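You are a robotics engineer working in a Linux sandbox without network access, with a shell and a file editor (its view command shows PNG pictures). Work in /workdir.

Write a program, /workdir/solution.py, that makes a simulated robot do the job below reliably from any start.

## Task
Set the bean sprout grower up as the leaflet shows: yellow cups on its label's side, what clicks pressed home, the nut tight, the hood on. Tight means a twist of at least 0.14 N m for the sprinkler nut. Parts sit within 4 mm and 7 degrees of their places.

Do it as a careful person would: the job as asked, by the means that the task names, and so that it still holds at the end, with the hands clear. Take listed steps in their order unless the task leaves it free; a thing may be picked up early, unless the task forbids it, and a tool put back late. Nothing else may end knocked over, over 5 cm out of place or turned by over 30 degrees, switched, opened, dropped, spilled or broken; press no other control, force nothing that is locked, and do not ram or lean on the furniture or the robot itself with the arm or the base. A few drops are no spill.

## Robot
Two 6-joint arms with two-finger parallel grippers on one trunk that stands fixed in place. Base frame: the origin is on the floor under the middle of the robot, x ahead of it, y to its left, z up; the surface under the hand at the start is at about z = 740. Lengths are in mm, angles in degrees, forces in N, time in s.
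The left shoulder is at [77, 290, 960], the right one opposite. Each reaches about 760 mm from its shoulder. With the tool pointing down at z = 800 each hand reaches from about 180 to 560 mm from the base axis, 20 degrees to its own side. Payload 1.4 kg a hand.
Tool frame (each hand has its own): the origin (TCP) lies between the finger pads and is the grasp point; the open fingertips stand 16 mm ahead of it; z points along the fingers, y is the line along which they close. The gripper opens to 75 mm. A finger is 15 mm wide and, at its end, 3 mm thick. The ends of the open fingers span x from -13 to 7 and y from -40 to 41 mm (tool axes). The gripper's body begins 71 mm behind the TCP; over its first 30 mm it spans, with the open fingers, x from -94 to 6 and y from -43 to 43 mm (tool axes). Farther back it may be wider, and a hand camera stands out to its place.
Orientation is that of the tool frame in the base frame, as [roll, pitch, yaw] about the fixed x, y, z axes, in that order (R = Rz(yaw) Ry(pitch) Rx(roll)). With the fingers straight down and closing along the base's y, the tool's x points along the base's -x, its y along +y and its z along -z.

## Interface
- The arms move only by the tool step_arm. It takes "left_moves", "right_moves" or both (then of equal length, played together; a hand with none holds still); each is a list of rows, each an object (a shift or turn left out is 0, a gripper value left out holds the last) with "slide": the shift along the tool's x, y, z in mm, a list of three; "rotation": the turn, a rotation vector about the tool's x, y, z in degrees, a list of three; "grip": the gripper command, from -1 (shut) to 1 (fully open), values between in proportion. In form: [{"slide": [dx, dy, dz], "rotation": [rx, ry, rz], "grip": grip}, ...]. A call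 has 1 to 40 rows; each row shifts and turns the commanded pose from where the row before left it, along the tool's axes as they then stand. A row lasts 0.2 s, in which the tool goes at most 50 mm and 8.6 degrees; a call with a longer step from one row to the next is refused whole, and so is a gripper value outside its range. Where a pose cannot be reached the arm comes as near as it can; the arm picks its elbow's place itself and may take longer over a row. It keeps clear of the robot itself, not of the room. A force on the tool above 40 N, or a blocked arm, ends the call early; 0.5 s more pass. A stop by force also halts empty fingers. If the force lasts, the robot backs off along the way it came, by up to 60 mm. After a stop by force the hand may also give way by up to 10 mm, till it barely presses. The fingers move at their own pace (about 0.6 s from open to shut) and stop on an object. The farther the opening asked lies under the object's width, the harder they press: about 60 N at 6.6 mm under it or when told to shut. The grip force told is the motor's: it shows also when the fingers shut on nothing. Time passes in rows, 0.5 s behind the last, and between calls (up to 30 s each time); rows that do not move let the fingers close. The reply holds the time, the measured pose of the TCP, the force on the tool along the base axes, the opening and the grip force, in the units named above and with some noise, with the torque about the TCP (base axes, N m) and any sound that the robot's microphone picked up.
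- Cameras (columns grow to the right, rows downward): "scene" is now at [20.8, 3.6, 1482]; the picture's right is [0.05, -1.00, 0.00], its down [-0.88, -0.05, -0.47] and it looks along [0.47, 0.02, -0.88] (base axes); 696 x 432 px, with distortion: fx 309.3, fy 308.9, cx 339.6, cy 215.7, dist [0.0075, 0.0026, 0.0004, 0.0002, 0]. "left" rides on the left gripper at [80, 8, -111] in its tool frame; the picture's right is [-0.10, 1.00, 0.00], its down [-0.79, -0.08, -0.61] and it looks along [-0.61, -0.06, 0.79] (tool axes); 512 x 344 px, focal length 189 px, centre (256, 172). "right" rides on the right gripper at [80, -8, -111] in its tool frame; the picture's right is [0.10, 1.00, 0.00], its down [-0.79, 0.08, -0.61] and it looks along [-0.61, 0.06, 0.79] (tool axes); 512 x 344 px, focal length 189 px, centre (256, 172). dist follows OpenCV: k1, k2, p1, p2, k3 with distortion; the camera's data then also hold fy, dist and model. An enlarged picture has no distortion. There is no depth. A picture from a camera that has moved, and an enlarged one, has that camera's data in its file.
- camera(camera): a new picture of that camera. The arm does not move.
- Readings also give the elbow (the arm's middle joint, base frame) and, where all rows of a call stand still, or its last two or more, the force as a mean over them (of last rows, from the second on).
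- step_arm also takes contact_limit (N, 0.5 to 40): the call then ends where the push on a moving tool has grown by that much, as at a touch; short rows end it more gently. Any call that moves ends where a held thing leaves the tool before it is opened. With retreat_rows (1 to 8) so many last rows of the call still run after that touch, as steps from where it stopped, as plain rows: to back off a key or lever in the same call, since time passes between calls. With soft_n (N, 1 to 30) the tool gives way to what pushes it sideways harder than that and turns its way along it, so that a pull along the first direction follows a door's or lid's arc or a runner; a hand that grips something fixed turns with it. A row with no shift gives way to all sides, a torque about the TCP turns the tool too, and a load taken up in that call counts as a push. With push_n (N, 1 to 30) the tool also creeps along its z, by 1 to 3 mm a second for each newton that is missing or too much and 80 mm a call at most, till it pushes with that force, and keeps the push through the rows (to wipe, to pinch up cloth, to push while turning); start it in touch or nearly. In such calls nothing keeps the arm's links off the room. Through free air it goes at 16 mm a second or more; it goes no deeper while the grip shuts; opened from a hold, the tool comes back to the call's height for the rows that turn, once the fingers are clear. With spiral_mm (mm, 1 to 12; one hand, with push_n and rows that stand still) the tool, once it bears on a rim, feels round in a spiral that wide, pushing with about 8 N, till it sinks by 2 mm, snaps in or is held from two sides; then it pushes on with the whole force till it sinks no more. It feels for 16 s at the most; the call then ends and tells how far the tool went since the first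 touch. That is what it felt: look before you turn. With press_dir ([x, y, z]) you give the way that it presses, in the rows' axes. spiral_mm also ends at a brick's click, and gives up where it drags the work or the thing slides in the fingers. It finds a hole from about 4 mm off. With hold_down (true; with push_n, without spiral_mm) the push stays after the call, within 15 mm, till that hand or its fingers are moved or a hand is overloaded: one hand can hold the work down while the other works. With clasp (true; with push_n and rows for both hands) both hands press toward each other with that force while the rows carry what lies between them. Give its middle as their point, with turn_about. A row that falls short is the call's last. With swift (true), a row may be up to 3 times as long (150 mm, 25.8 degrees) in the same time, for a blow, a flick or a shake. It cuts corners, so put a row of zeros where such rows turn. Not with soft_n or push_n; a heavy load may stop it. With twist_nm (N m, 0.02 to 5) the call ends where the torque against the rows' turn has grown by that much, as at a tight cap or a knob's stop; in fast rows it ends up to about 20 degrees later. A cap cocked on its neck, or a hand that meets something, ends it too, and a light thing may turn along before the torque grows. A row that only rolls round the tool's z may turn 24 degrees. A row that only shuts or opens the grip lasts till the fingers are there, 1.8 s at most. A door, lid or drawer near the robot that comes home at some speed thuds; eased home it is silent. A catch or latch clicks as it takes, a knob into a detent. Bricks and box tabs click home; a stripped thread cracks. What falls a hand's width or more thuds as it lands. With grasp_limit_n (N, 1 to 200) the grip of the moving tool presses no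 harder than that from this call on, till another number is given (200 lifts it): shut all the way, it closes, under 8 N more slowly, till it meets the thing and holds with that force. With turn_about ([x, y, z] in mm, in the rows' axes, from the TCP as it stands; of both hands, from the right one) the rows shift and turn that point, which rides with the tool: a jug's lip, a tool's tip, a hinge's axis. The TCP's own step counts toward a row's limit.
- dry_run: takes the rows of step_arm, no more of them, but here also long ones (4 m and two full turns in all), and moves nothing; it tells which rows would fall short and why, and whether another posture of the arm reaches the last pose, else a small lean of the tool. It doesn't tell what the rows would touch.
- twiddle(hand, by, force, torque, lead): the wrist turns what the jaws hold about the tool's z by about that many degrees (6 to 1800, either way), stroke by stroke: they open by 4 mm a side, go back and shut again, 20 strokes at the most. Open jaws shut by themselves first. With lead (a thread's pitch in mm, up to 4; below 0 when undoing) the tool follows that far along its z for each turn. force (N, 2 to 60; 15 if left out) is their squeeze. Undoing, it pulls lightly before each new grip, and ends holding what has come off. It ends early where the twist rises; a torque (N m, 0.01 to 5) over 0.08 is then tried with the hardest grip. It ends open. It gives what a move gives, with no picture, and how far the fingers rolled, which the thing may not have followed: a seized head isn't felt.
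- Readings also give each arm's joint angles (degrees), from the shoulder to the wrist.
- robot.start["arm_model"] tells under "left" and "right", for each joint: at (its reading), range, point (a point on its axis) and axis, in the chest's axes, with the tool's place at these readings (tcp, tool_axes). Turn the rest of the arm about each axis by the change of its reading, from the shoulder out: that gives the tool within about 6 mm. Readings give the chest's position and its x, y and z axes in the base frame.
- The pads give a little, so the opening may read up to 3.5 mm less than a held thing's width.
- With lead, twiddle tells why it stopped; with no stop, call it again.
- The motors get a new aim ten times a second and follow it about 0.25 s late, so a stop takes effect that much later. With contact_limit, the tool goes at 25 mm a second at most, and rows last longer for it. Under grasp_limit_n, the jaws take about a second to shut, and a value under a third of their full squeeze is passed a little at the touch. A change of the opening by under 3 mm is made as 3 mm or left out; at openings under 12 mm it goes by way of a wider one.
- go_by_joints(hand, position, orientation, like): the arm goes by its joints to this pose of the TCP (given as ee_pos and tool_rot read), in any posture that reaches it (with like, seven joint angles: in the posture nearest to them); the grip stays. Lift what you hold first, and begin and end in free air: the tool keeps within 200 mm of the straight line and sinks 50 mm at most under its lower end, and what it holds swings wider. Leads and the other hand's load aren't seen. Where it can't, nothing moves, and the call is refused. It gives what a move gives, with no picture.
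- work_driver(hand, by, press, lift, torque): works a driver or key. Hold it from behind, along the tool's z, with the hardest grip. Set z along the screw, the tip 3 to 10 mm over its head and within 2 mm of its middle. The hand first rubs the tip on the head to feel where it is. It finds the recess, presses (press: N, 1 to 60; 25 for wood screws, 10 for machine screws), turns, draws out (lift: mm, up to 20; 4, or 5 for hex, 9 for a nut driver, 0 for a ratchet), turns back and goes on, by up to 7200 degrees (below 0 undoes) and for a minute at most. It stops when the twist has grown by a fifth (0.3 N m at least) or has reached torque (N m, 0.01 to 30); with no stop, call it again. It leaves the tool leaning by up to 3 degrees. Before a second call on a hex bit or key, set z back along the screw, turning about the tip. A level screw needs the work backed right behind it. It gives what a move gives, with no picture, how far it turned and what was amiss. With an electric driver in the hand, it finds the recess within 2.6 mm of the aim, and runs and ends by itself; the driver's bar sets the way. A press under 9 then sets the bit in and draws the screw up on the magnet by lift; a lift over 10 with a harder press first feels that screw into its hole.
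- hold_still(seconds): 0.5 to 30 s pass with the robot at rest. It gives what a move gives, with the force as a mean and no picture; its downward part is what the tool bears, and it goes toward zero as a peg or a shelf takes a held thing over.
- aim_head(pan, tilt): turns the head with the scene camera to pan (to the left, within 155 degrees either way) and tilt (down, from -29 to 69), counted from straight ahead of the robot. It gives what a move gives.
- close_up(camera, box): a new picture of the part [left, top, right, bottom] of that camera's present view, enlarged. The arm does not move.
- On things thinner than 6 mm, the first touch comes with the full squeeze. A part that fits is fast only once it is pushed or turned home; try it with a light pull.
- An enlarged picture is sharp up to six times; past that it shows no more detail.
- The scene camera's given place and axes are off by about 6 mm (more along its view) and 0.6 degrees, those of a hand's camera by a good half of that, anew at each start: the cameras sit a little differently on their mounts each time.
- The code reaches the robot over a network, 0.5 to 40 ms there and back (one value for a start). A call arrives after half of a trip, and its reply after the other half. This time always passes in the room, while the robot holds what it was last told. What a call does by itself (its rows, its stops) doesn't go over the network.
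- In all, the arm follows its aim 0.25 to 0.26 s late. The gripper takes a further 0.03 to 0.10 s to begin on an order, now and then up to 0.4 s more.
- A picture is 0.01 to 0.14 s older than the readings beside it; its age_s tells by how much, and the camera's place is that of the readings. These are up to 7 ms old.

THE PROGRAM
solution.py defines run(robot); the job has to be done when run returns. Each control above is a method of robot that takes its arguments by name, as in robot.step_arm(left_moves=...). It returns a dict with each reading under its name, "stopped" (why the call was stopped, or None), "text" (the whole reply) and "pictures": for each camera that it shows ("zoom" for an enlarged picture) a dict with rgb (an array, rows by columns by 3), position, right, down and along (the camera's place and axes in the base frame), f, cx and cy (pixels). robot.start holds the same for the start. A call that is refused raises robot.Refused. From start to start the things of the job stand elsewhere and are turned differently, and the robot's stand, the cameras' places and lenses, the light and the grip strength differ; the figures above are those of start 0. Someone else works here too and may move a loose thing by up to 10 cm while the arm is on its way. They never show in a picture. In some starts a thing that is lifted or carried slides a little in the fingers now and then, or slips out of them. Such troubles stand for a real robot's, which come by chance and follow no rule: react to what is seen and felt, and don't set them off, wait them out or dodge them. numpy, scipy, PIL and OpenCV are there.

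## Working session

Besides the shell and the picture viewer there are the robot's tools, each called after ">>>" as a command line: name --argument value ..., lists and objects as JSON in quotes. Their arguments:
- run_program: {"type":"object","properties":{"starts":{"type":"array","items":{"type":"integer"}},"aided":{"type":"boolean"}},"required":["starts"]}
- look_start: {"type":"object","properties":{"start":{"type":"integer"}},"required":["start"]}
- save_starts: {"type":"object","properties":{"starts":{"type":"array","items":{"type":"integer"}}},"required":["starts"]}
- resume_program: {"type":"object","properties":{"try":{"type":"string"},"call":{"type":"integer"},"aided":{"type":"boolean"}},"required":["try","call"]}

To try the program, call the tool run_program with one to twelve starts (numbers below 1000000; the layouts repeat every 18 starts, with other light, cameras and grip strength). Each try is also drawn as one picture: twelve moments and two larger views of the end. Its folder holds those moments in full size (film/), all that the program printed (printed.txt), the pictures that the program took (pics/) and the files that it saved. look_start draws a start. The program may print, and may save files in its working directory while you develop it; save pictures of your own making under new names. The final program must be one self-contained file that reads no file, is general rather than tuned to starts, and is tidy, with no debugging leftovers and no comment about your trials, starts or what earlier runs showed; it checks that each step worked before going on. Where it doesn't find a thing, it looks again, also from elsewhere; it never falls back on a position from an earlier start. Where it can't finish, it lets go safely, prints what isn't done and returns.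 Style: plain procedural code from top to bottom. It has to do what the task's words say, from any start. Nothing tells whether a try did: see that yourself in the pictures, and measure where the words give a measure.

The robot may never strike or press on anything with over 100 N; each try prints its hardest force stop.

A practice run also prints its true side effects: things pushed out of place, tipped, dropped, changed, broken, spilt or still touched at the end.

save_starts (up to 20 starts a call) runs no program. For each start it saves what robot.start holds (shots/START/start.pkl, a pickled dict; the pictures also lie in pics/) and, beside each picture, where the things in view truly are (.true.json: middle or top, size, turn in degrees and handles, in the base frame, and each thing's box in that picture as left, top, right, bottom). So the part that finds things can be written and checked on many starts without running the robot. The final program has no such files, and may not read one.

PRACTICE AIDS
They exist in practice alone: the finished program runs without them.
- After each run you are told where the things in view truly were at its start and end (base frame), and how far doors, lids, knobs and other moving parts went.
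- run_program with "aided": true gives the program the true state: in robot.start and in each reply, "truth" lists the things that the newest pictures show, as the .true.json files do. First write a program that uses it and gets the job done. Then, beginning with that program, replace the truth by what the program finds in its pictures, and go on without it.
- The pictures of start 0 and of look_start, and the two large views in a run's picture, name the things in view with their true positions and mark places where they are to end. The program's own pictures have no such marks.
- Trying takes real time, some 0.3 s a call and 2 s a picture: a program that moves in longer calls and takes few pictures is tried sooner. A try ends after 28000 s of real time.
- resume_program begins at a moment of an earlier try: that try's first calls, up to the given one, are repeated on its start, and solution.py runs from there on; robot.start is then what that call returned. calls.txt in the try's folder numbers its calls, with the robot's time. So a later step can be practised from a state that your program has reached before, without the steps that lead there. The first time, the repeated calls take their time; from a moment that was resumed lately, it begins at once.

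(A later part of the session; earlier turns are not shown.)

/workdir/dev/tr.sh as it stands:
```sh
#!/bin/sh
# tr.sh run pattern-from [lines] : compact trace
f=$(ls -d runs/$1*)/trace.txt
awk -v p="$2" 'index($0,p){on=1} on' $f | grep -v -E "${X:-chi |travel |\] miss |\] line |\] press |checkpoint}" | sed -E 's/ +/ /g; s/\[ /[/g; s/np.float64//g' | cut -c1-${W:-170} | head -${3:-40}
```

```bash
cd /workdir; grep -E "STATE|heard|stroke by" runs/043_start44/trace.txt | grep -v LAG | sed -E 's/ +/ /g; s/\[ /[/g; s/^\[[0-9]+ [0-9]+s\] //; s/\.0,/,/g; s/\.0\]/]/g; s/\.0\)/)/g' | tr -d "'" | cut -c1-220
```

```text
STATE gap 8.31 [] [-0.4, -1, 1.2] 41.6 0.1 [(pump, [430, 0, 770], 0, 0), (pipe, [430, 0, 829], 0, -140), ( nut, [430, 0, 882], 0, -18)]
STATE gripped 6 [] [-5.5, 2.5, -0.7] 29.4 4.3 [(pump, [430, 0, 770], 0, 0), (pipe, [430, 0, 829], 0, -140), ( nut, [430, 0, 882], 0, -18)]
stroke by 154.64596234593495 0.03
STATE turned [] [-5.9, 2.5, 0.4] 29.4 5.1 [(pump, [430, 0, 770], 0, 0), (pipe, [430, 0, 829], 0, -146), ( nut, [430, 0, 882], 0, -172)]
STATE gap 8.16 [] [-3, 4.8, -1.4] 42.2 0.0 [(pump, [430, 0, 770], 0, 0), (pipe, [430, 0, 829], 0, -146), ( nut, [430, 0, 882], 0, -172)]
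STATE gripped 4 [] [1.9, -2.4, 0.7] 28.2 4.1 [(pump, [430, 0, 770], 0, 0), (pipe, [430, 0, 829], 0, -146), ( nut, [430, 0, 882], 0, -173)]
stroke by 144.1573750550731 0.03
STATE turned [] [-5.6, 3.6, 0.4] 28.2 4.1 [(pump, [430, 0, 770], 0, 0), (pipe, [430, 0, 829], 0, -151), ( nut, [430, 0, 881], 0, 42)]
STATE gap 7.62 [] [-4.1, 4.5, -1.1] 42.2 0.1 [(pump, [430, 0, 770], 0, 0), (pipe, [430, 0, 829], 0, -151), ( nut, [430, 0, 881], 0, 42)]
STATE gripped 6 [] [2.6, -3, 0.6] 27.8 9.7 [(pump, [430, 0, 770], 0, 0), (pipe, [430, 0, 829], 0, -151), ( nut, [430, 0, 881], 0, 42)]
stroke by 143.06951098110684 0.06
STATE turned [] [-4.9, 3.5, 0.2] 27.5 8.1 [(pump, [430, 0, 770], 0, 0), (pipe, [430, 0, 829], 0, -156), ( nut, [430, 0, 881], 0, -97)]
STATE gap 7.14 [] [-3.9, 4.3, -1] 41.6 0.0 [(pump, [430, 0, 770], 0, 0), (pipe, [430, 0, 829], 0, -156), ( nut, [430, 0, 881], 0, -97)]
STATE gripped 3 [] [-4, 4.5, 0.1] 29.4 5.0 [(pump, [430, 0, 770], 0, 0), (pipe, [430, 0, 829], 0, -156), ( nut, [430, 0, 881], 0, -97)]
stroke by 147.25407830554684 0.07
STATE turned [] [-5.4, 3.7, 0.5] 27.5 7.1 [(pump, [430, 0, 770], 0, 0), (pipe, [430, 0, 829], 0, -160), ( nut, [430, 0, 880], 0, 129)]
STATE gap 6.83 [] [-3.8, 3.8, -1.3] 42.6 0.0 [(pump, [430, 0, 770], 0, 0), (pipe, [430, 0, 829], 0, -160), ( nut, [430, 0, 880], 0, 129)]
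STATE gripped 10 [] [-6.4, 4.8, -0.6] 29.1 12.6 [(pump, [430, 0, 770], 0, 0), (pipe, [430, 0, 829], 0, -160), ( nut, [430, 0, 880], 0, 129)]
stroke by 157.2714531098375 0.04
STATE turned [] [-5.1, 2.8, 0.1] 29.1 13.0 [(pump, [430, 0, 770], 0, 0), (pipe, [430, 0, 829], 0, -164), ( nut, [430, 0, 880], 0, -29)]
STATE shove 4 [] [-5.9, 2.1, -4.7] 28.5 21.0 [(pump, [430, 0, 770], 0, 0), (pipe, [430, 0, 829], 0, -164), ( nut, [430, 0, 880], 0, -29)]
REPLY step_arm None [heard=pop]
STATE shove 6 [pop] [-2.9, -1.9, 0.2] 28.5 21.4 [(pump, [430, 0, 770], 0, 0), (pipe, [435, 0, 833], 6, -166), ( nut, [440, 1, 884], 6, -31)]
STATE back [pop] [2.5, -1.6, 0.2] 28.5 20.5 [(pump, [430, 0, 770], 0, 0), (pipe, [434, 0, 831], 4, -167), ( nut, [437, 1, 882], 4, -31)]
STATE released [pop] [1.4, -1.4, -0.1] 42.6 0.0 [(pump, [430, 0, 770], 0, 0), (pipe, [430, 0, 830], 0, -169), ( nut, [430, 0, 881], 0, -34)]
STATE press 3 [pop] [1.5, -1.1, 5.4] 28.8 13.9 [(pump, [430, 0, 770], 0, 0), (pipe, [430, 0, 830], 0, -169), ( nut, [430, 0, 881], 0, -34)]
STATE press 6 [pop] [1.5, -1.6, 8.9] 28.8 13.8 [(pump, [430, 0, 770], 0, 0), (pipe, [430, 0, 830], 0, -169), ( nut, [430, 0, 881], 0, -34)]
STATE press 10 [pop] [-1.4, 2.2, 11.2] 28.8 13.4 [(pump, [430, 0, 770], 0, 0), (pipe, [430, 0, 830], 0, -169), ( nut, [430, 0, 881], 0, -34)]
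REPLY step_arm None [heard=snap]
STATE press 15 [snap] [1.2, 1.4, 11.8] 27.5 15.5 [(pump, [430, 0, 770], 0, 0), (pipe, [430, 0, 829], 0, 177), ( nut, [430, 0, 880], 0, -47)]
STATE released [snap] [-1, 0.6, -0.7] 42.6 0.0 [(pump, [430, 0, 770], 0, 0), (pipe, [430, 0, 829], 0, 177), ( nut, [430, 0, 880], 0, -47)]
```

```bash
cd /workdir && X="chi |\] line |\] press |checkpoint" W=200 sh dev/tr.sh 041_start52 "bias" 48 | grep -v -E " (weight|cup|hood|deck|cross|riser|nut|cap) 0"; echo; X="chi |\] line |\] press |checkpoint" W=200 sh dev/tr.sh 041_start53 "plan left" 32
```

```text
[35 60s] bias [-0.33 -0.56 0.23 -2.18 -1.08 -3.13 -9.99 5.69 -2.28]
[35 60s] travel left [230. 480. 1020.] len 499 lack 0.0
[37 66s] v025 mount 0.93 [-3.36 2.9 4.25]
[38 67s] travel right [494.7 27.18 899.51] len 597 lack 0.0
[40 74s] v026 sight 0.70 [11.98 0.86 8.45] [-0.84 -2.65 -0.35] [18.76 18.85 15.44 2.64 2.73 3.54]
[41 74s] v027 sight 0.68 [0.26 0.04 -0.17] [0.03 -0.1 -0.1 ] [2.9 2.82 2.91 0.56 0.56 0.81]
[41 74s] bias [-0.44 0.41 0.37 0.91 2.28 -0.3 1.02 -1.75 -0.24]
[41 74s] stock missing [] tank [526, 52, 774] 0; hood [527, -170, 813] 0; deck [525, 277, 764] 0; green cup [391, 347, 777] 0; green cup' [353, -199, 776] 0; yellow cup [372, -106, 776] 0; yellow cup'
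[41 74s] grip left pump lean 55 yaw 305 305 cost 427 262 121
[41 74s] plan left pump cost 427 lean 55 [739.78 308.78 740.04]
[41 74s] travel right [230. -480. 1020.] len 581 lack 0.0
[43 82s] travel left [702.62 323.97 796.6 ] len 587 lack 0.0
[45 87s] v028 sight 0.65 [3.19 -9.77 -2.37] [0.67 0.65 1.12] [4.02 5.54 3.63 1.1 1.2 2.07]
[45 87s] ===== pump
[45 87s] plan left pump cost inf lean 35 [743.65 307.43 739.37]
[45 87s] move left pump inf None None
[45 87s] move right pump inf None None
[45 87s] TROUBLE no hand can take the pump
[45 87s] ===== pump
[46 89s] travel left [230. 480. 1020.] len 579 lack 0.0
[53 95s] v029 pump 0.76 [739.69 308.69 740.14] tilt 0 depth -4.0 raw 0.76 sup 0.74 col 0.93
[53 95s] stock missing [] tank [526, 52, 774] 0; hood [527, -170, 813] 0; deck [525, 277, 764] 0; green cup [391, 347, 777] 0; green cup' [353, -199, 776] 0; yellow cup [372, -106, 776] 0; yellow cup'
[53 95s] grip left pump lean 55 yaw 310 310 cost 590 427 120
[53 95s] plan left pump cost 590 lean 55 [739.69 308.69 740.14]
[54 97s] travel left [701.32 320.48 796.7 ] len 586 lack 0.0
[56 102s] v030 sight 0.63 [2.56 -3.04 -0.67] [0.54 0.05 1.2 ] [4.12 4.44 3.64 1.11 1.17 2.08]
[57 105s] miss [-0.01 1.16 -1.77]
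[58 105s] v031 near 0.55 [1.09 -0.83 0.54] [1.64 0.77 -8.23]
[59 107s] miss [-1.78 2.06 -0.88]
[60 108s] miss [-2.41 1.27 -1.6 ]
[61 109s] miss [-1.22 0.69 -1.85]
[62 110s] miss [-1.35 0.6 -0.98]
[63 111s] width 24.8
[65 112s] v032 load 0.52 [-0.08 -0.52 -1.33] [-0.11 -0.03 -0.17] [0.17 0.1 0.34 0.56 0.21 0.34] 24.8 51.1
[66 112s] v033 load 0.56 [-1.45 -0.17 1.14] [-0.11 -0.54 0.11] [0.21 0.12 0.42 0.43 0.32 0.29] 24.8 51.1
[66 112s] travel left [519.97 59.31 818.44] len 456 lack 0.0
[68 119s] v034 load 0.51 [-0.07 0.36 -0.07] [0.88 -0.1 0.19] [0.18 0.11 0.35 0.3 0.25 0.2 ] 24.8 51.1
[69 119s] v035 load 0.56 [0.14 -0.02 -0.26] [0.49 -0.45 0.18] [0.24 0.13 0.48 0.38 0.29 0.29] 24.8 51.1
[70 119s] v036 sight 0.65 [-0.62 -0.44 -0.96] [-0.35 0.39 0.17] [3.56 2.95 2.93 0.53 0.66 0.8 ]
[72 122s] v037 sight 0.60 [0.18 -1.43 -0.35] [0.03 -0.03 0.21] [2.57 2.28 2.76 0.44 0.54 0.71]
[73 122s] v038 load 0.67 [-0.25 -3.65 -0.82] [-1.58 1.71 2.08] [5.33 0.41 7.76 7.63 0.23 5.53] 24.8 50.9
[73 122s] v039 base 0.56 [0.08 0.04 -0.07] [0.08 -0.03 0.04] [0.13 0.14 0.12 0.08 0.06 0.07]
[77 129s] lowered [-1.9 0.18 2.87] [2.38 -1.54 -0.27] F [-2.6, 1.4, 3.4] w 24.8
[79 132s] pushed [-1.11 0.46 3.23] [2.29 -1.73 -0.19] F [-2.0, 1.6, 1.3] w 24.8
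[80 149s] LAG [-20.42 46.14 114.84 -40.16 -24.44 -11.38] [-22.01 43.9 106.04 -19.88 -20.86 -13.1 ] ['t: 149.4', 'the left tool went since the first touch: [-3.1, 1.7, -1.0]'] [-4.3, -6.0, 10.7]
[80 149s] REPLY step_arm None ['the left tool went since the first touch=[-3.1, 1.7, -1.0]']
[81 150s] felt [0.92 -1.08 3.68] [-4.49 -9.93 -0.77] F [-1.3, 0.7, 3.0] w 24.8
[83 152s] v040 sight 0.66 [0.03 -0.13 0.97] [-0.37 0.08 0.09] [2.53 2.2 2.73 0.41 0.53 0.69]

[39 67s] plan left pump cost 403 lean 55 [735.72 421.22 739.82]
[39 67s] travel right [230. -480. 1020.] len 577 lack 0.0
[41 75s] travel left [696.18 414.33 796.39] len 586 lack 0.0
[43 81s] v026 sight 0.67 [-0.41 -7.13 -0.31] [0.31 0.66 0.38] [4.49 5.95 3.69 1.14 1.14 2.07]
[44 84s] miss [-0.44 1.15 -0.88]
[45 84s] v027 near 0.46 [1.4 1.95 0.82] [-0.5 -0.83 -5.86]
[46 85s] miss [-4.87 1.72 -0.09]
[47 86s] miss [-0.24 -1.75 -1.42]
[48 88s] miss [-0.74 0.65 -0.32]
[49 88s] width 23.8
[51 90s] v028 load 0.52 [0.06 2.04 0.69] [-0.05 0.09 0.47] [0.16 0.12 0.3 0.37 0.18 0.22] 23.8 53.2
[52 90s] v029 load 0.51 [0.2 1.85 0.03] [-0.17 0.73 -0.53] [0.32 0.18 0.57 0.41 0.35 0.27] 23.8 53.2
[52 90s] travel left [522.35 53.51 818.71] len 548 lack 0.0
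[54 98s] v030 load 0.51 [-0.11 -0.48 -0.27] [-0.22 0.7 -0.31] [0.21 0.12 0.36 0.23 0.23 0.17] 23.8 52.9
[55 98s] v031 load 0.56 [-2.18 -1.13 3.32] [0.76 -0.62 0.43] [0.37 0.2 0.66 0.37 0.31 0.27] 23.8 52.9
[56 98s] v032 sight 0.63 [-0.73 -0.72 -1.71] [-0.05 0.46 -0.09] [3.61 2.75 2.89 0.49 0.69 0.76]
[58 100s] v033 sight 0.69 [0.58 1.3 -0.34] [-0.12 0.24 -0. ] [2.61 2.25 2.75 0.42 0.55 0.7 ]
[59 100s] v034 load 0.95 [-2.51 1.45 -1.55] [0.13 0.88 0.43] [5.76 1.35 8.09 8.12 0.16 5.79] 23.8 53.3
[59 100s] v035 base 0.68 [-0.09 0.28 -0.02] [0.09 0.02 -0.11] [0.2 0.16 0.05 0.05 0.06 0.13]
[61 105s] lowered [1.05 1.81 4.21] [1.71 -0.09 0.65] F [-1.6, 0.3, 2.4] w 23.8
[63 107s] pushed [2.01 2.42 4.46] [1.66 -0.19 0.73] F [0.5, -0.2, 0.3] w 23.8
[64 126s] LAG [-16.27 47.32 108.04 -26.6 -39.11 -28.52] [-19.28 44.94 101.21 -9.59 -30.77 -28.2 ] ['t: 125.5', 'the left tool went since the first touch: [-2.2, 2.8, -1.6]'] [-6.8, -4.8, 11.5]
[64 126s] REPLY step_arm None ['the left tool went since the first touch=[-2.2, 2.8, -1.6]']
[65 126s] felt [3.96 1.08 4.64] [-6.12 -6.88 -3.45] F [-2.0, 0.9, 2.7] w 23.8
[67 128s] v036 sight 0.75 [0.06 -2.72 0.54] [-0.26 -0.12 -0.03] [2.56 2.2 2.73 0.4 0.54 0.69]
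[68 128s] v037 load 0.00 [0. -0. 0.] [0. 0. 0.] [1. 0.5 1. 0.7 1.96 1.48] 23.8 52.9
[69 128s] v038 load 0.00 [0. 0. -0.] [-0. 0. 0.] [3.71 1.96 3.71 2.7 6.25 5.14] 23.8 52.9
[69 128s] TROUBLE the pump is not seen in the fingers
[69 128s] ===== pump
[71 132s] travel left [729.43 422.03 797.06] len 548 lack 0.0
[76 145s] travel left [230. 480. 1020.] len 596 lack 0.0
[83 151s] v039 pump 0.71 [737.26 424.96 739.71] tilt 0 depth -10.4 raw 0.71 sup 0.72 col 0.97
```

```bash
cd /workdir; wc -l src/*.py dev/*.py; cat build.sh; cat src/1_kin.py src/2_vis.py
```

```text
   119 src/1_kin.py
   248 src/2_vis.py
   123 src/3_parts.py
   292 src/4_arm.py
   144 src/5_look.py
   326 src/6_survey.py
   664 src/7_job.py
    33 dev/an1.py
    34 dev/an2.py
     7 dev/c1.py
    22 dev/c2.py
    25 dev/c3.py
    29 dev/c4.py
    22 dev/c5.py
    10 dev/c6.py
    15 dev/c7.py
     3 dev/c8.py
    32 dev/e2.py
    50 dev/e3.py
    33 dev/e4.py
    19 dev/e5.py
     5 dev/env.py
    27 dev/f1.py
    31 dev/f2.py
    11 dev/h1.py
    18 dev/h2.py
    18 dev/h3.py
    23 dev/h4.py
    94 dev/hooks.py
    13 dev/ins.py
   120 dev/kin.py
    16 dev/layouts.py
    14 dev/mont.py
    63 dev/mot0.py
    72 dev/plan.py
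    18 dev/r1.py
     9 dev/s0.py
    33 dev/s1.py
    27 dev/s2.py
    35 dev/s3.py
    22 dev/s4.py
    30 dev/s5.py
    36 dev/s6.py
    31 dev/shapes0.py
     8 dev/sub.py
     7 dev/t.py
   106 dev/tools.py
    15 dev/truthsurvey.py
   224 dev/vis.py
    27 dev/x1.py
    23 dev/x2.py
     6 dev/x3.py
    22 dev/x4.py
    49 dev/x5.py
    52 dev/x6.py
  3555 total
#!/bin/sh
# usage: build.sh [extra python appended]
cd /workdir
cat src/1_kin.py src/2_vis.py src/3_parts.py src/4_arm.py src/5_look.py src/6_survey.py src/7_job.py dev/hooks.py > solution.py
echo "STOP = ${STOP:-99}" >> solution.py
for f in "$@"; do cat $f >> solution.py; done
python3 -c "import solution"
if [ -n "$STATE" ]; then echo "STATE = '$(base64 -w0 $STATE)'" >> solution.py; fi
import numpy as np
import cv2
from scipy.optimize import linear_sum_assignment
from scipy.spatial.transform import Rotation

# ---------------------------------------------------------------- poses (mm, degrees)

def turn(axis, deg):
    """Rotation matrices about x, y or z (axis 0, 1, 2), for one angle or an array of them."""
    a = np.radians(np.asarray(deg, float))
    R = np.zeros(a.shape + (3, 3))
    i, j = (axis + 1) % 3, (axis + 2) % 3
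    R[..., axis, axis] = 1
    R[..., i, i] = R[..., j, j] = np.cos(a)
    R[..., j, i] = np.sin(a)
    R[..., i, j] = -np.sin(a)
    return R


def frame(p=(0, 0, 0), R=np.eye(3)):
    p, R = np.asarray(p, float), np.asarray(R, float)
    T = np.zeros(np.broadcast_shapes(p.shape[:-1], R.shape[:-2]) + (4, 4))
    T[..., :3, :3], T[..., :3, 3], T[..., 3, 3] = R, p, 1
    return T


def inv(T):
    return np.linalg.inv(T)


def apply(T, points):
    return np.asarray(points, float) @ T[:3, :3].T + T[:3, 3]


def unit(v):
    v = np.asarray(v, float)
    return v / np.maximum(np.linalg.norm(v, axis=-1, keepdims=True), 1e-12)


def rotvec(R):
    return Rotation.from_matrix(R).as_rotvec(degrees=True)


def rotmat(w):
    return Rotation.from_rotvec(np.array(w, float), degrees=True).as_matrix()


def shifted(T, d):
    return frame(T[..., :3, 3] + d, T[..., :3, :3])


def between(A, B, shares):
    """Poses on the straight way from A to B."""
    s = np.asarray(shares, float)[:, None]
    w = rotvec(A[:3, :3].T @ B[:3, :3])
    return frame(A[:3, 3] + s * (B[:3, 3] - A[:3, 3]), A[:3, :3] @ rotmat(s * w))


def tool_pose(p, yaw, lean):
    """Fingers down and closing level; lean > 0 tips them away from the hand's camera."""
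    return frame(p, turn(2, yaw) @ turn(1, 180 - np.asarray(lean, float)))


# ---------------------------------------------------------------- the arms' kinematics

SIDE = {'left': 1, 'right': -1}
UPPER_ARM, FOREARM, WRIST_DROP = 264.0, np.array([245.0, 0, 60.0]), 74.0
WRIST_TO_TCP = np.array([43.8, 0, 166.25])
JOINT_LOW = np.array([-140, -88, 2, -88, -88, -118.0])
JOINT_HIGH = np.array([140, 118, 175, 88, 88, 118.0])


def shoulder(hand):
    return np.array([60.2, 0.1 + 300 * SIDE[hand], 960.0])


def chain(hand, q):
    """The tool's pose, and a point on and the direction of each joint's axis."""
    q = np.asarray(q, float)
    R1 = turn(2, q[..., 0])
    R4 = R1 @ turn(1, q[..., 1] + q[..., 2] + q[..., 3] - 180)
    R5 = R4 @ turn(0, q[..., 4])
    R = R5 @ turn(2, q[..., 5]) @ turn(1, 180)
    p2 = shoulder(hand) + 20 * R1[..., 0]
    p3 = p2 + UPPER_ARM * (R1 @ turn(1, q[..., 1]))[..., 2]
    p4 = p3 + R1 @ turn(1, q[..., 1] + q[..., 2] - 90) @ FOREARM
    p5 = p4 - WRIST_DROP * R4[..., 2]
    points = np.stack([shoulder(hand) + 0 * p2, p2, p3, p4, p5, p5], -2)
    axes = np.stack([R1[..., 2], R1[..., 1], R1[..., 1], R1[..., 1], R4[..., 0], R5[..., 2]], -2)
    return frame(p5 + R @ WRIST_TO_TCP, R), points, axes


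def forward(hand, q):
    return chain(hand, q)[0]


def jacobian(hand, q, point):
    """Motion of a point that rides with the tool (mm) and the tool's turn (rad), per radian of each joint."""
    _, points, axes = chain(hand, q)
    return np.vstack([np.cross(axes, point - points).T, axes.T])


def inverse(hand, T):
    """Joint angles for tool poses, and how much farther the arm could stretch (below 0: out of reach)."""
    R = T[..., :3, :3] @ turn(1, 180)
    w = T[..., :3, 3] - T[..., :3, :3] @ WRIST_TO_TCP - shoulder(hand)
    q1 = np.degrees(np.arctan2(w[..., 1], w[..., 0]))
    R = turn(2, -q1) @ R
    pitch = np.arctan2(R[..., 0, 2], R[..., 2, 2])
    q5 = np.degrees(np.arcsin(np.clip(-R[..., 1, 2], -1, 1)))
    q6 = np.degrees(np.arctan2(R[..., 1, 0], R[..., 1, 1]))
    out = np.hypot(w[..., 0], w[..., 1]) - 20 + WRIST_DROP * np.sin(pitch)
    up = w[..., 2] + WRIST_DROP * np.cos(pitch)
    fore, span = np.linalg.norm(FOREARM), np.hypot(out, up)
    bend = np.arccos(np.clip((span ** 2 - UPPER_ARM ** 2 - fore ** 2) / (2 * UPPER_ARM * fore), -1, 1))
    q2 = np.degrees(np.arctan2(out, up) - np.arctan2(fore * np.sin(bend), UPPER_ARM + fore * np.cos(bend)))
    q3 = np.degrees(bend + np.arctan2(FOREARM[2], FOREARM[0]))
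    return np.stack([q1, q2, q3, np.degrees(pitch) + 180 - q2 - q3, q5, q6], -1), UPPER_ARM + fore - span

# ---------------------------------------------------------------- shapes and their edges

def loft(rings, smooth=False):
    """The skin over closed rings of points: its triangles, and its edges with the normals on both sides."""
    A = np.asarray(rings, float)
    B = np.roll(A, -1, 1)
    normal = unit(np.cross(B[1:] - A[:-1], A[1:] - B[:-1]))
    around = np.stack([A[1:-1], B[1:-1], normal[:-1], normal[1:]], 2).reshape(-1, 4, 3)
    along = np.stack([A[:-1], A[1:], np.roll(normal, 1, 1), normal], 2).reshape(-1, 4, 3)
    edges = np.concatenate([around, along])
    cosine = (edges[:, 2] * edges[:, 3]).sum(1)
    faces = np.concatenate([np.stack(t, 2).reshape(-1, 3, 3) for t in ((A[:-1], B[:-1], B[1:]), (A[:-1], B[1:], A[1:]))])
    faces = faces[np.linalg.norm(np.cross(faces[:, 1] - faces[:, 0], faces[:, 2] - faces[:, 0]), axis=1) > 1e-6]
    keep = cosine < 0.9999
    return dict(faces=faces, edges=edges[keep], sharp=(cosine[keep] < 0.87) & (not smooth))


def ring(r, z, sides=32, at=(0, 0), phase=0):
    a = np.radians(phase + np.arange(sides) * 360 / sides)
    return np.c_[at[0] + r * np.cos(a), at[1] + r * np.sin(a), np.full(sides, z)]


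def oblong(x, y, z, at=(0, 0), per_side=1):
    corners = np.array([[x, y, 0], [-x, y, 0], [-x, -y, 0], [x, -y, 0], [x, y, 0]]) + [at[0], at[1], z]
    return np.concatenate([np.linspace(a, b, per_side, endpoint=False) for a, b in zip(corners, corners[1:])])


def rounded(x, y, r, z):
    corners = ((1, 1), (-1, 1), (-1, -1), (1, -1))
    return np.concatenate([ring(r, z, 16, (a * (x - r), b * (y - r)), 90 * k)[:5] for k, (a, b) in enumerate(corners)])


def lathe(profile, smooth=False, **how):
    return loft([ring(r, z, **how) for r, z in profile], smooth)


def square(profile, at=(0, 0)):
    return loft([oblong(r, r, z, at) for r, z in profile])


def block(x, y, low, high, at=(0, 0)):
    return loft([oblong(0, 0, low, at), oblong(x, y, low, at), oblong(x, y, high, at), oblong(0, 0, high, at)])


def join(*shapes):
    return {key: np.concatenate([s[key] for s in shapes]) for key in ('faces', 'edges', 'sharp')}


def moved(shape, T):
    edges = shape['edges'] @ T[:3, :3].T
    edges[:, :2] += T[:3, 3]
    return dict(faces=apply(T, shape['faces']), edges=edges, sharp=shape['sharp'])


# ---------------------------------------------------------------- fitting shapes to pictures

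def make_view(picture, pose=None):
    """A picture with its camera's pose (as told, unless a better one is given)."""
    rgb = picture['rgb']
    if pose is None:
        axes = np.array([picture[k] for k in ('right', 'down', 'along')]).T
        pose = frame(picture['position'], Rotation.from_matrix(axes).as_matrix())
    tone = cv2.GaussianBlur(rgb.astype(np.float32) + 24, (0, 0), 0.8)
    return dict(rgb=rgb, tone=tone, pose=pose, f=picture['f'], size=np.array(rgb.shape[1::-1]),
                centre=np.array([picture['cx'], picture['cy']]) - 0.5)


def pixels(view, points):
    """Where points, given in the camera's frame, show."""
    return view['centre'] + view['f'] * points[..., :2] / np.maximum(points[..., 2:], 1.0)


def hidden(points, faces, slack=0.6):
    """Which points lie behind the triangles (all in the camera's frame)."""
    a, b, c = faces[:, 0], faces[:, 1], faces[:, 2]
    normal = np.cross(b - a, c - a)
    offset = (normal * a).sum(1)
    rays, corners = (p[..., :2] / np.maximum(p[..., 2:], 1.0) for p in (points, faces))
    aside = (corners.min(1) > rays.max(0, initial=-9)) | (corners.max(1) < rays.min(0, initial=9))
    a, b, c, normal, offset = (v[(offset < 0) & ~aside.any(1)] for v in (a, b, c, normal, offset))
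    inside = np.ones((len(points), len(a)), bool)
    for u, v in ((a, b), (b, c), (c, a)):
        inside &= points @ np.cross(u, v).T <= 0
    behind = (points @ normal.T - offset) / np.linalg.norm(normal, axis=1) < -0.05
    reach = 1 - slack / np.linalg.norm(points, axis=1, keepdims=True)
    return (inside & behind & (reach * (points @ normal.T) < offset)).any(1)


def edge_points(view, shape, T, blockers=None, count=400, margin=-3):
    """Points on the edges that the camera sees, and the edges' directions, in the shape's frame."""
    C = inv(view['pose']) @ T
    edges = shape['edges']
    to_eye = inv(C)[:3, 3] - (edges[:, 0] + edges[:, 1]) / 2
    front = (edges[:, 2:] * to_eye[:, None]).sum(2) > 0
    index = np.flatnonzero((front[:, 0] != front[:, 1]) | (shape['sharp'] & front.any(1)))
    length = np.linalg.norm(edges[index, 1] - edges[index, 0], axis=1) / np.linalg.norm(to_eye[index], axis=1)
    ends = np.cumsum(length)
    at = (np.arange(4 * count) + 0.5) * ends[-1] / (4 * count)
    k = np.searchsorted(ends, at)
    index, share = index[k], 1 - (ends[k] - at) / length[k]
    step = edges[index, 1] - edges[index, 0]
    points = edges[index, 0] + share[:, None] * step
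    seen = apply(C, points)
    uv = pixels(view, seen)
    keep = np.flatnonzero((seen[:, 2] > 15) & (uv > -margin).all(1) & (uv < view['size'] + margin).all(1))
    faces = apply(C, shape['faces'])
    if blockers is not None:
        faces = np.concatenate([faces, apply(inv(view['pose']), blockers)])
    shown = []
    for some in (keep[0::4], keep[2::4], keep[1::2]):
        if len(shown) < 0.6 * count:
            shown += list(some[~hidden(seen[some], faces)])
    keep = np.array(shown, int)
    return points[keep], unit(step[keep])


def edge_normals(view, seen, directions):
    uv = pixels(view, seen)
    tangent = unit(pixels(view, seen + 0.1 * directions) - uv)
    return uv, np.c_[-tangent[:, 1], tangent[:, 0]]


def find_edges(view, uv, normal, span):
    """For each point, the offset (pixels) of the likeliest edge along its normal, and that edge's weight."""
    steps = np.arange(-span - 2, span + 3)
    tangent = np.c_[normal[:, 1], -normal[:, 0]]
    profile = 0
    for side in (-2, 0, 2):
        at = (uv + side * tangent)[:, None] + steps[:, None] * normal[:, None]
        profile = profile + cv2.remap(view['tone'], at.astype(np.float32), None, cv2.INTER_LINEAR,
                                      borderMode=cv2.BORDER_REPLICATE) / 3
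    rise = profile[:, 2:] - profile[:, :-2]
    contrast = np.linalg.norm(rise / profile[:, 1:-1], axis=2)[:, 1:-1]
    slope = np.linalg.norm(rise, axis=2)
    before, here, after = slope[:, :-2], slope[:, 1:-1], slope[:, 2:]
    offset = steps[2:-2] + np.clip(0.5 * (after - before) / np.maximum(2 * here - before - after, 1e-6), -0.5, 0.5)
    weight = np.where((here >= before) & (here >= after), contrast ** 2 / (contrast ** 2 + 0.07 ** 2), 0)
    if span <= 4:
        # an edge in the picture belongs to the nearest of the shape's edges that run side by side
        apart = uv - uv[:, None]
        across, lengthwise = (apart * normal[:, None]).sum(2), (apart * tangent[:, None]).sum(2)
        beside = (np.abs(normal @ normal.T) > 0.97) & (np.abs(lengthwise) < 12)
        beside &= np.abs(across) > 1.2 + 0.1 * np.abs(lengthwise)
        low = np.where(beside & (across < 0), across, -99).max(1, keepdims=True)
        high = np.where(beside & (across > 0), across, 99).min(1, keepdims=True)
        weight = weight * (offset > low / 2) * (offset < high / 2)
    best = (weight * np.exp(-(offset / span) ** 2)).argmax(1)[:, None]
    return np.take_along_axis(offset, best, 1)[:, 0], np.take_along_axis(weight, best, 1)[:, 0]


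def refine(views, shape, T, doubt, blockers=None, spans=(10, 7, 5, 3, 2, 2), prior=None, count=400):
    """Pull the pose T onto the edges in the views. doubt: its spread along and about its own axes.

    Gives the pose, the share of the edges that were found, and the pose's information matrix."""
    prior = T if prior is None else prior
    stiff = np.diag(1 / np.asarray(doubt, float) ** 2)
    for n, span in enumerate(spans):
        if n % 2 == 0:
            samples = [edge_points(v, shape, T, blockers, count) for v in views]
        rows, offsets, weights = [], [], []
        for view, (points, directions) in zip(views, samples):
            if len(points) < 5:
                continue
            C = inv(view['pose']) @ T
            seen = apply(C, points)
            uv, normal = edge_normals(view, seen, directions @ C[:3, :3].T)
            offset, weight = find_edges(view, uv, normal, span)
            pull = view['f'] / seen[:, 2:] * np.c_[normal, -(normal * seen[:, :2]).sum(1) / seen[:, 2]] @ C[:3, :3]
            rows.append(np.c_[pull, np.radians(np.cross(points, pull))])
            offsets.append(offset)
            weights.append(weight)
        if not rows:
            return T, 0.0, stiff
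        J, offset, weight = np.concatenate(rows), np.concatenate(offsets), np.concatenate(weights)
        D = inv(T) @ prior
        back = np.r_[D[:3, 3], rotvec(D[:3, :3])]
        step = np.zeros(6)
        for width in (0.7 * span, 0.4 * span, 0.3 * span):
            w = 0.3 * weight / (1 + ((offset - J @ step) / width) ** 2) ** 2
            info = J.T @ (w[:, None] * J)
            step = np.linalg.solve(info + stiff, J.T @ (w * offset) + stiff @ back)
        T = T @ frame(step[:3], rotmat(step[3:]))
    return T, float(np.mean(weight * np.exp(-((offset - J @ step) / 1.2) ** 2))), info


def weakest_support(view, shape, T, blockers):
    """The share of a shape's edges that is found, among those that run in the least supported direction."""
    points, directions = edge_points(view, shape, T, blockers, 300)
    if len(points) < 5:
        return 0.0
    C = inv(view['pose']) @ T
    uv, normal = edge_normals(view, apply(C, points), directions @ C[:3, :3].T)
    offset, weight = find_edges(view, uv, normal, 2)
    facing = (normal @ ring(1, 0, 16)[:8, :2].T) ** 4
    return ((weight * np.exp(-(offset / 1.5) ** 2)) @ facing / (facing.sum(0) + 1)).min()


def edge_maps(view, blur):
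    """Per direction, how near each pixel is to an edge of that direction."""
    if ('maps', blur) not in view:
        gx, gy = (cv2.Sobel(np.log(view['tone']), cv2.CV_32F, d, 1 - d) / 4 for d in (1, 0))
        xx, yy, xy = (gx * gx).sum(2), (gy * gy).sum(2), (gx * gy).sum(2)
        power = xx + yy
        angle = np.arctan2(2 * xy, xx - yy)
        strength = power / (power + 0.09 ** 2) * np.hypot(2 * xy, xx - yy) / (power + 1e-9)
        maps = []
        for k in range(12):
            m = (strength * np.maximum(np.cos(angle - k * np.pi / 6), 0) ** 4).astype(np.float32)
            m = cv2.dilate(m, np.ones((blur, blur), np.uint8))
            m = cv2.GaussianBlur(m, (0, 0), 0.5 * blur) - 0.7 * cv2.blur(m, (8 * blur + 1, 8 * blur + 1))
            maps.append(np.pad(m, 1, constant_values=0.1))
        view['maps', blur] = np.array(maps)
    return view['maps', blur]


def slide(view, shape, T, reach, blur=4, blockers=None, count=120):
    """Slide the shape across the line of sight, by up to reach mm, to where its edges fit best."""
    C = inv(view['pose']) @ T
    scale = view['f'] / max(C[2, 3], 40.0)
    radius = min(reach * scale, 260)
    points, directions = edge_points(view, shape, T, blockers, count, margin=0.3 * radius)
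    if len(points) < 5:
        return T, 0.0
    seen = apply(C, points)
    uv, normal = edge_normals(view, seen, directions @ C[:3, :3].T)
    kind = np.round(np.arctan2(normal[:, 1], normal[:, 0]) * 12 / np.pi).astype(int) % 12
    line = np.arange(-(radius // blur), radius // blur + 1) * blur
    shifts = np.stack(np.meshgrid(line, line), -1).reshape(-1, 2)
    shifts = shifts[np.linalg.norm(shifts, axis=1) <= radius]
    depth = np.median(seen[:, 2])
    at = np.clip(uv + shifts[:, None] * (depth / seen[:, 2:]) + 1.5, 0, view['size'] + 1).astype(int)
    score = edge_maps(view, blur)[kind, at[..., 1], at[..., 0]].mean(1)
    best = score.argmax()
    return shifted(T, view['pose'][:3, :2] @ shifts[best] * depth / view['f']), float(score[best])


def fits(view, shape, guesses, reach, doubt, blockers=None, keep=3, blur=4):
    """The fits that start from the likeliest of the guesses."""
    found = sorted((slide(view, shape, T, reach, blur, blockers) for T in guesses), key=lambda r: -r[1])
    return [refine([view], shape, T, doubt, blockers, (2 * blur, 2 * blur, 6, 4, 3, 3, 2, 2), count=250) for T, _ in found[:keep]]


def locate(view, shape, guesses, reach, doubt, blockers=None, keep=3, blur=4):
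    """The best of these fits and of the one from the first guess as it stands."""
    unmoved = refine([view], shape, guesses[0], doubt, blockers, (8, 6, 4, 3, 3, 2, 2), count=250)
    return max(fits(view, shape, guesses, reach, doubt, blockers, keep, blur) + [unmoved], key=lambda r: r[1])
```

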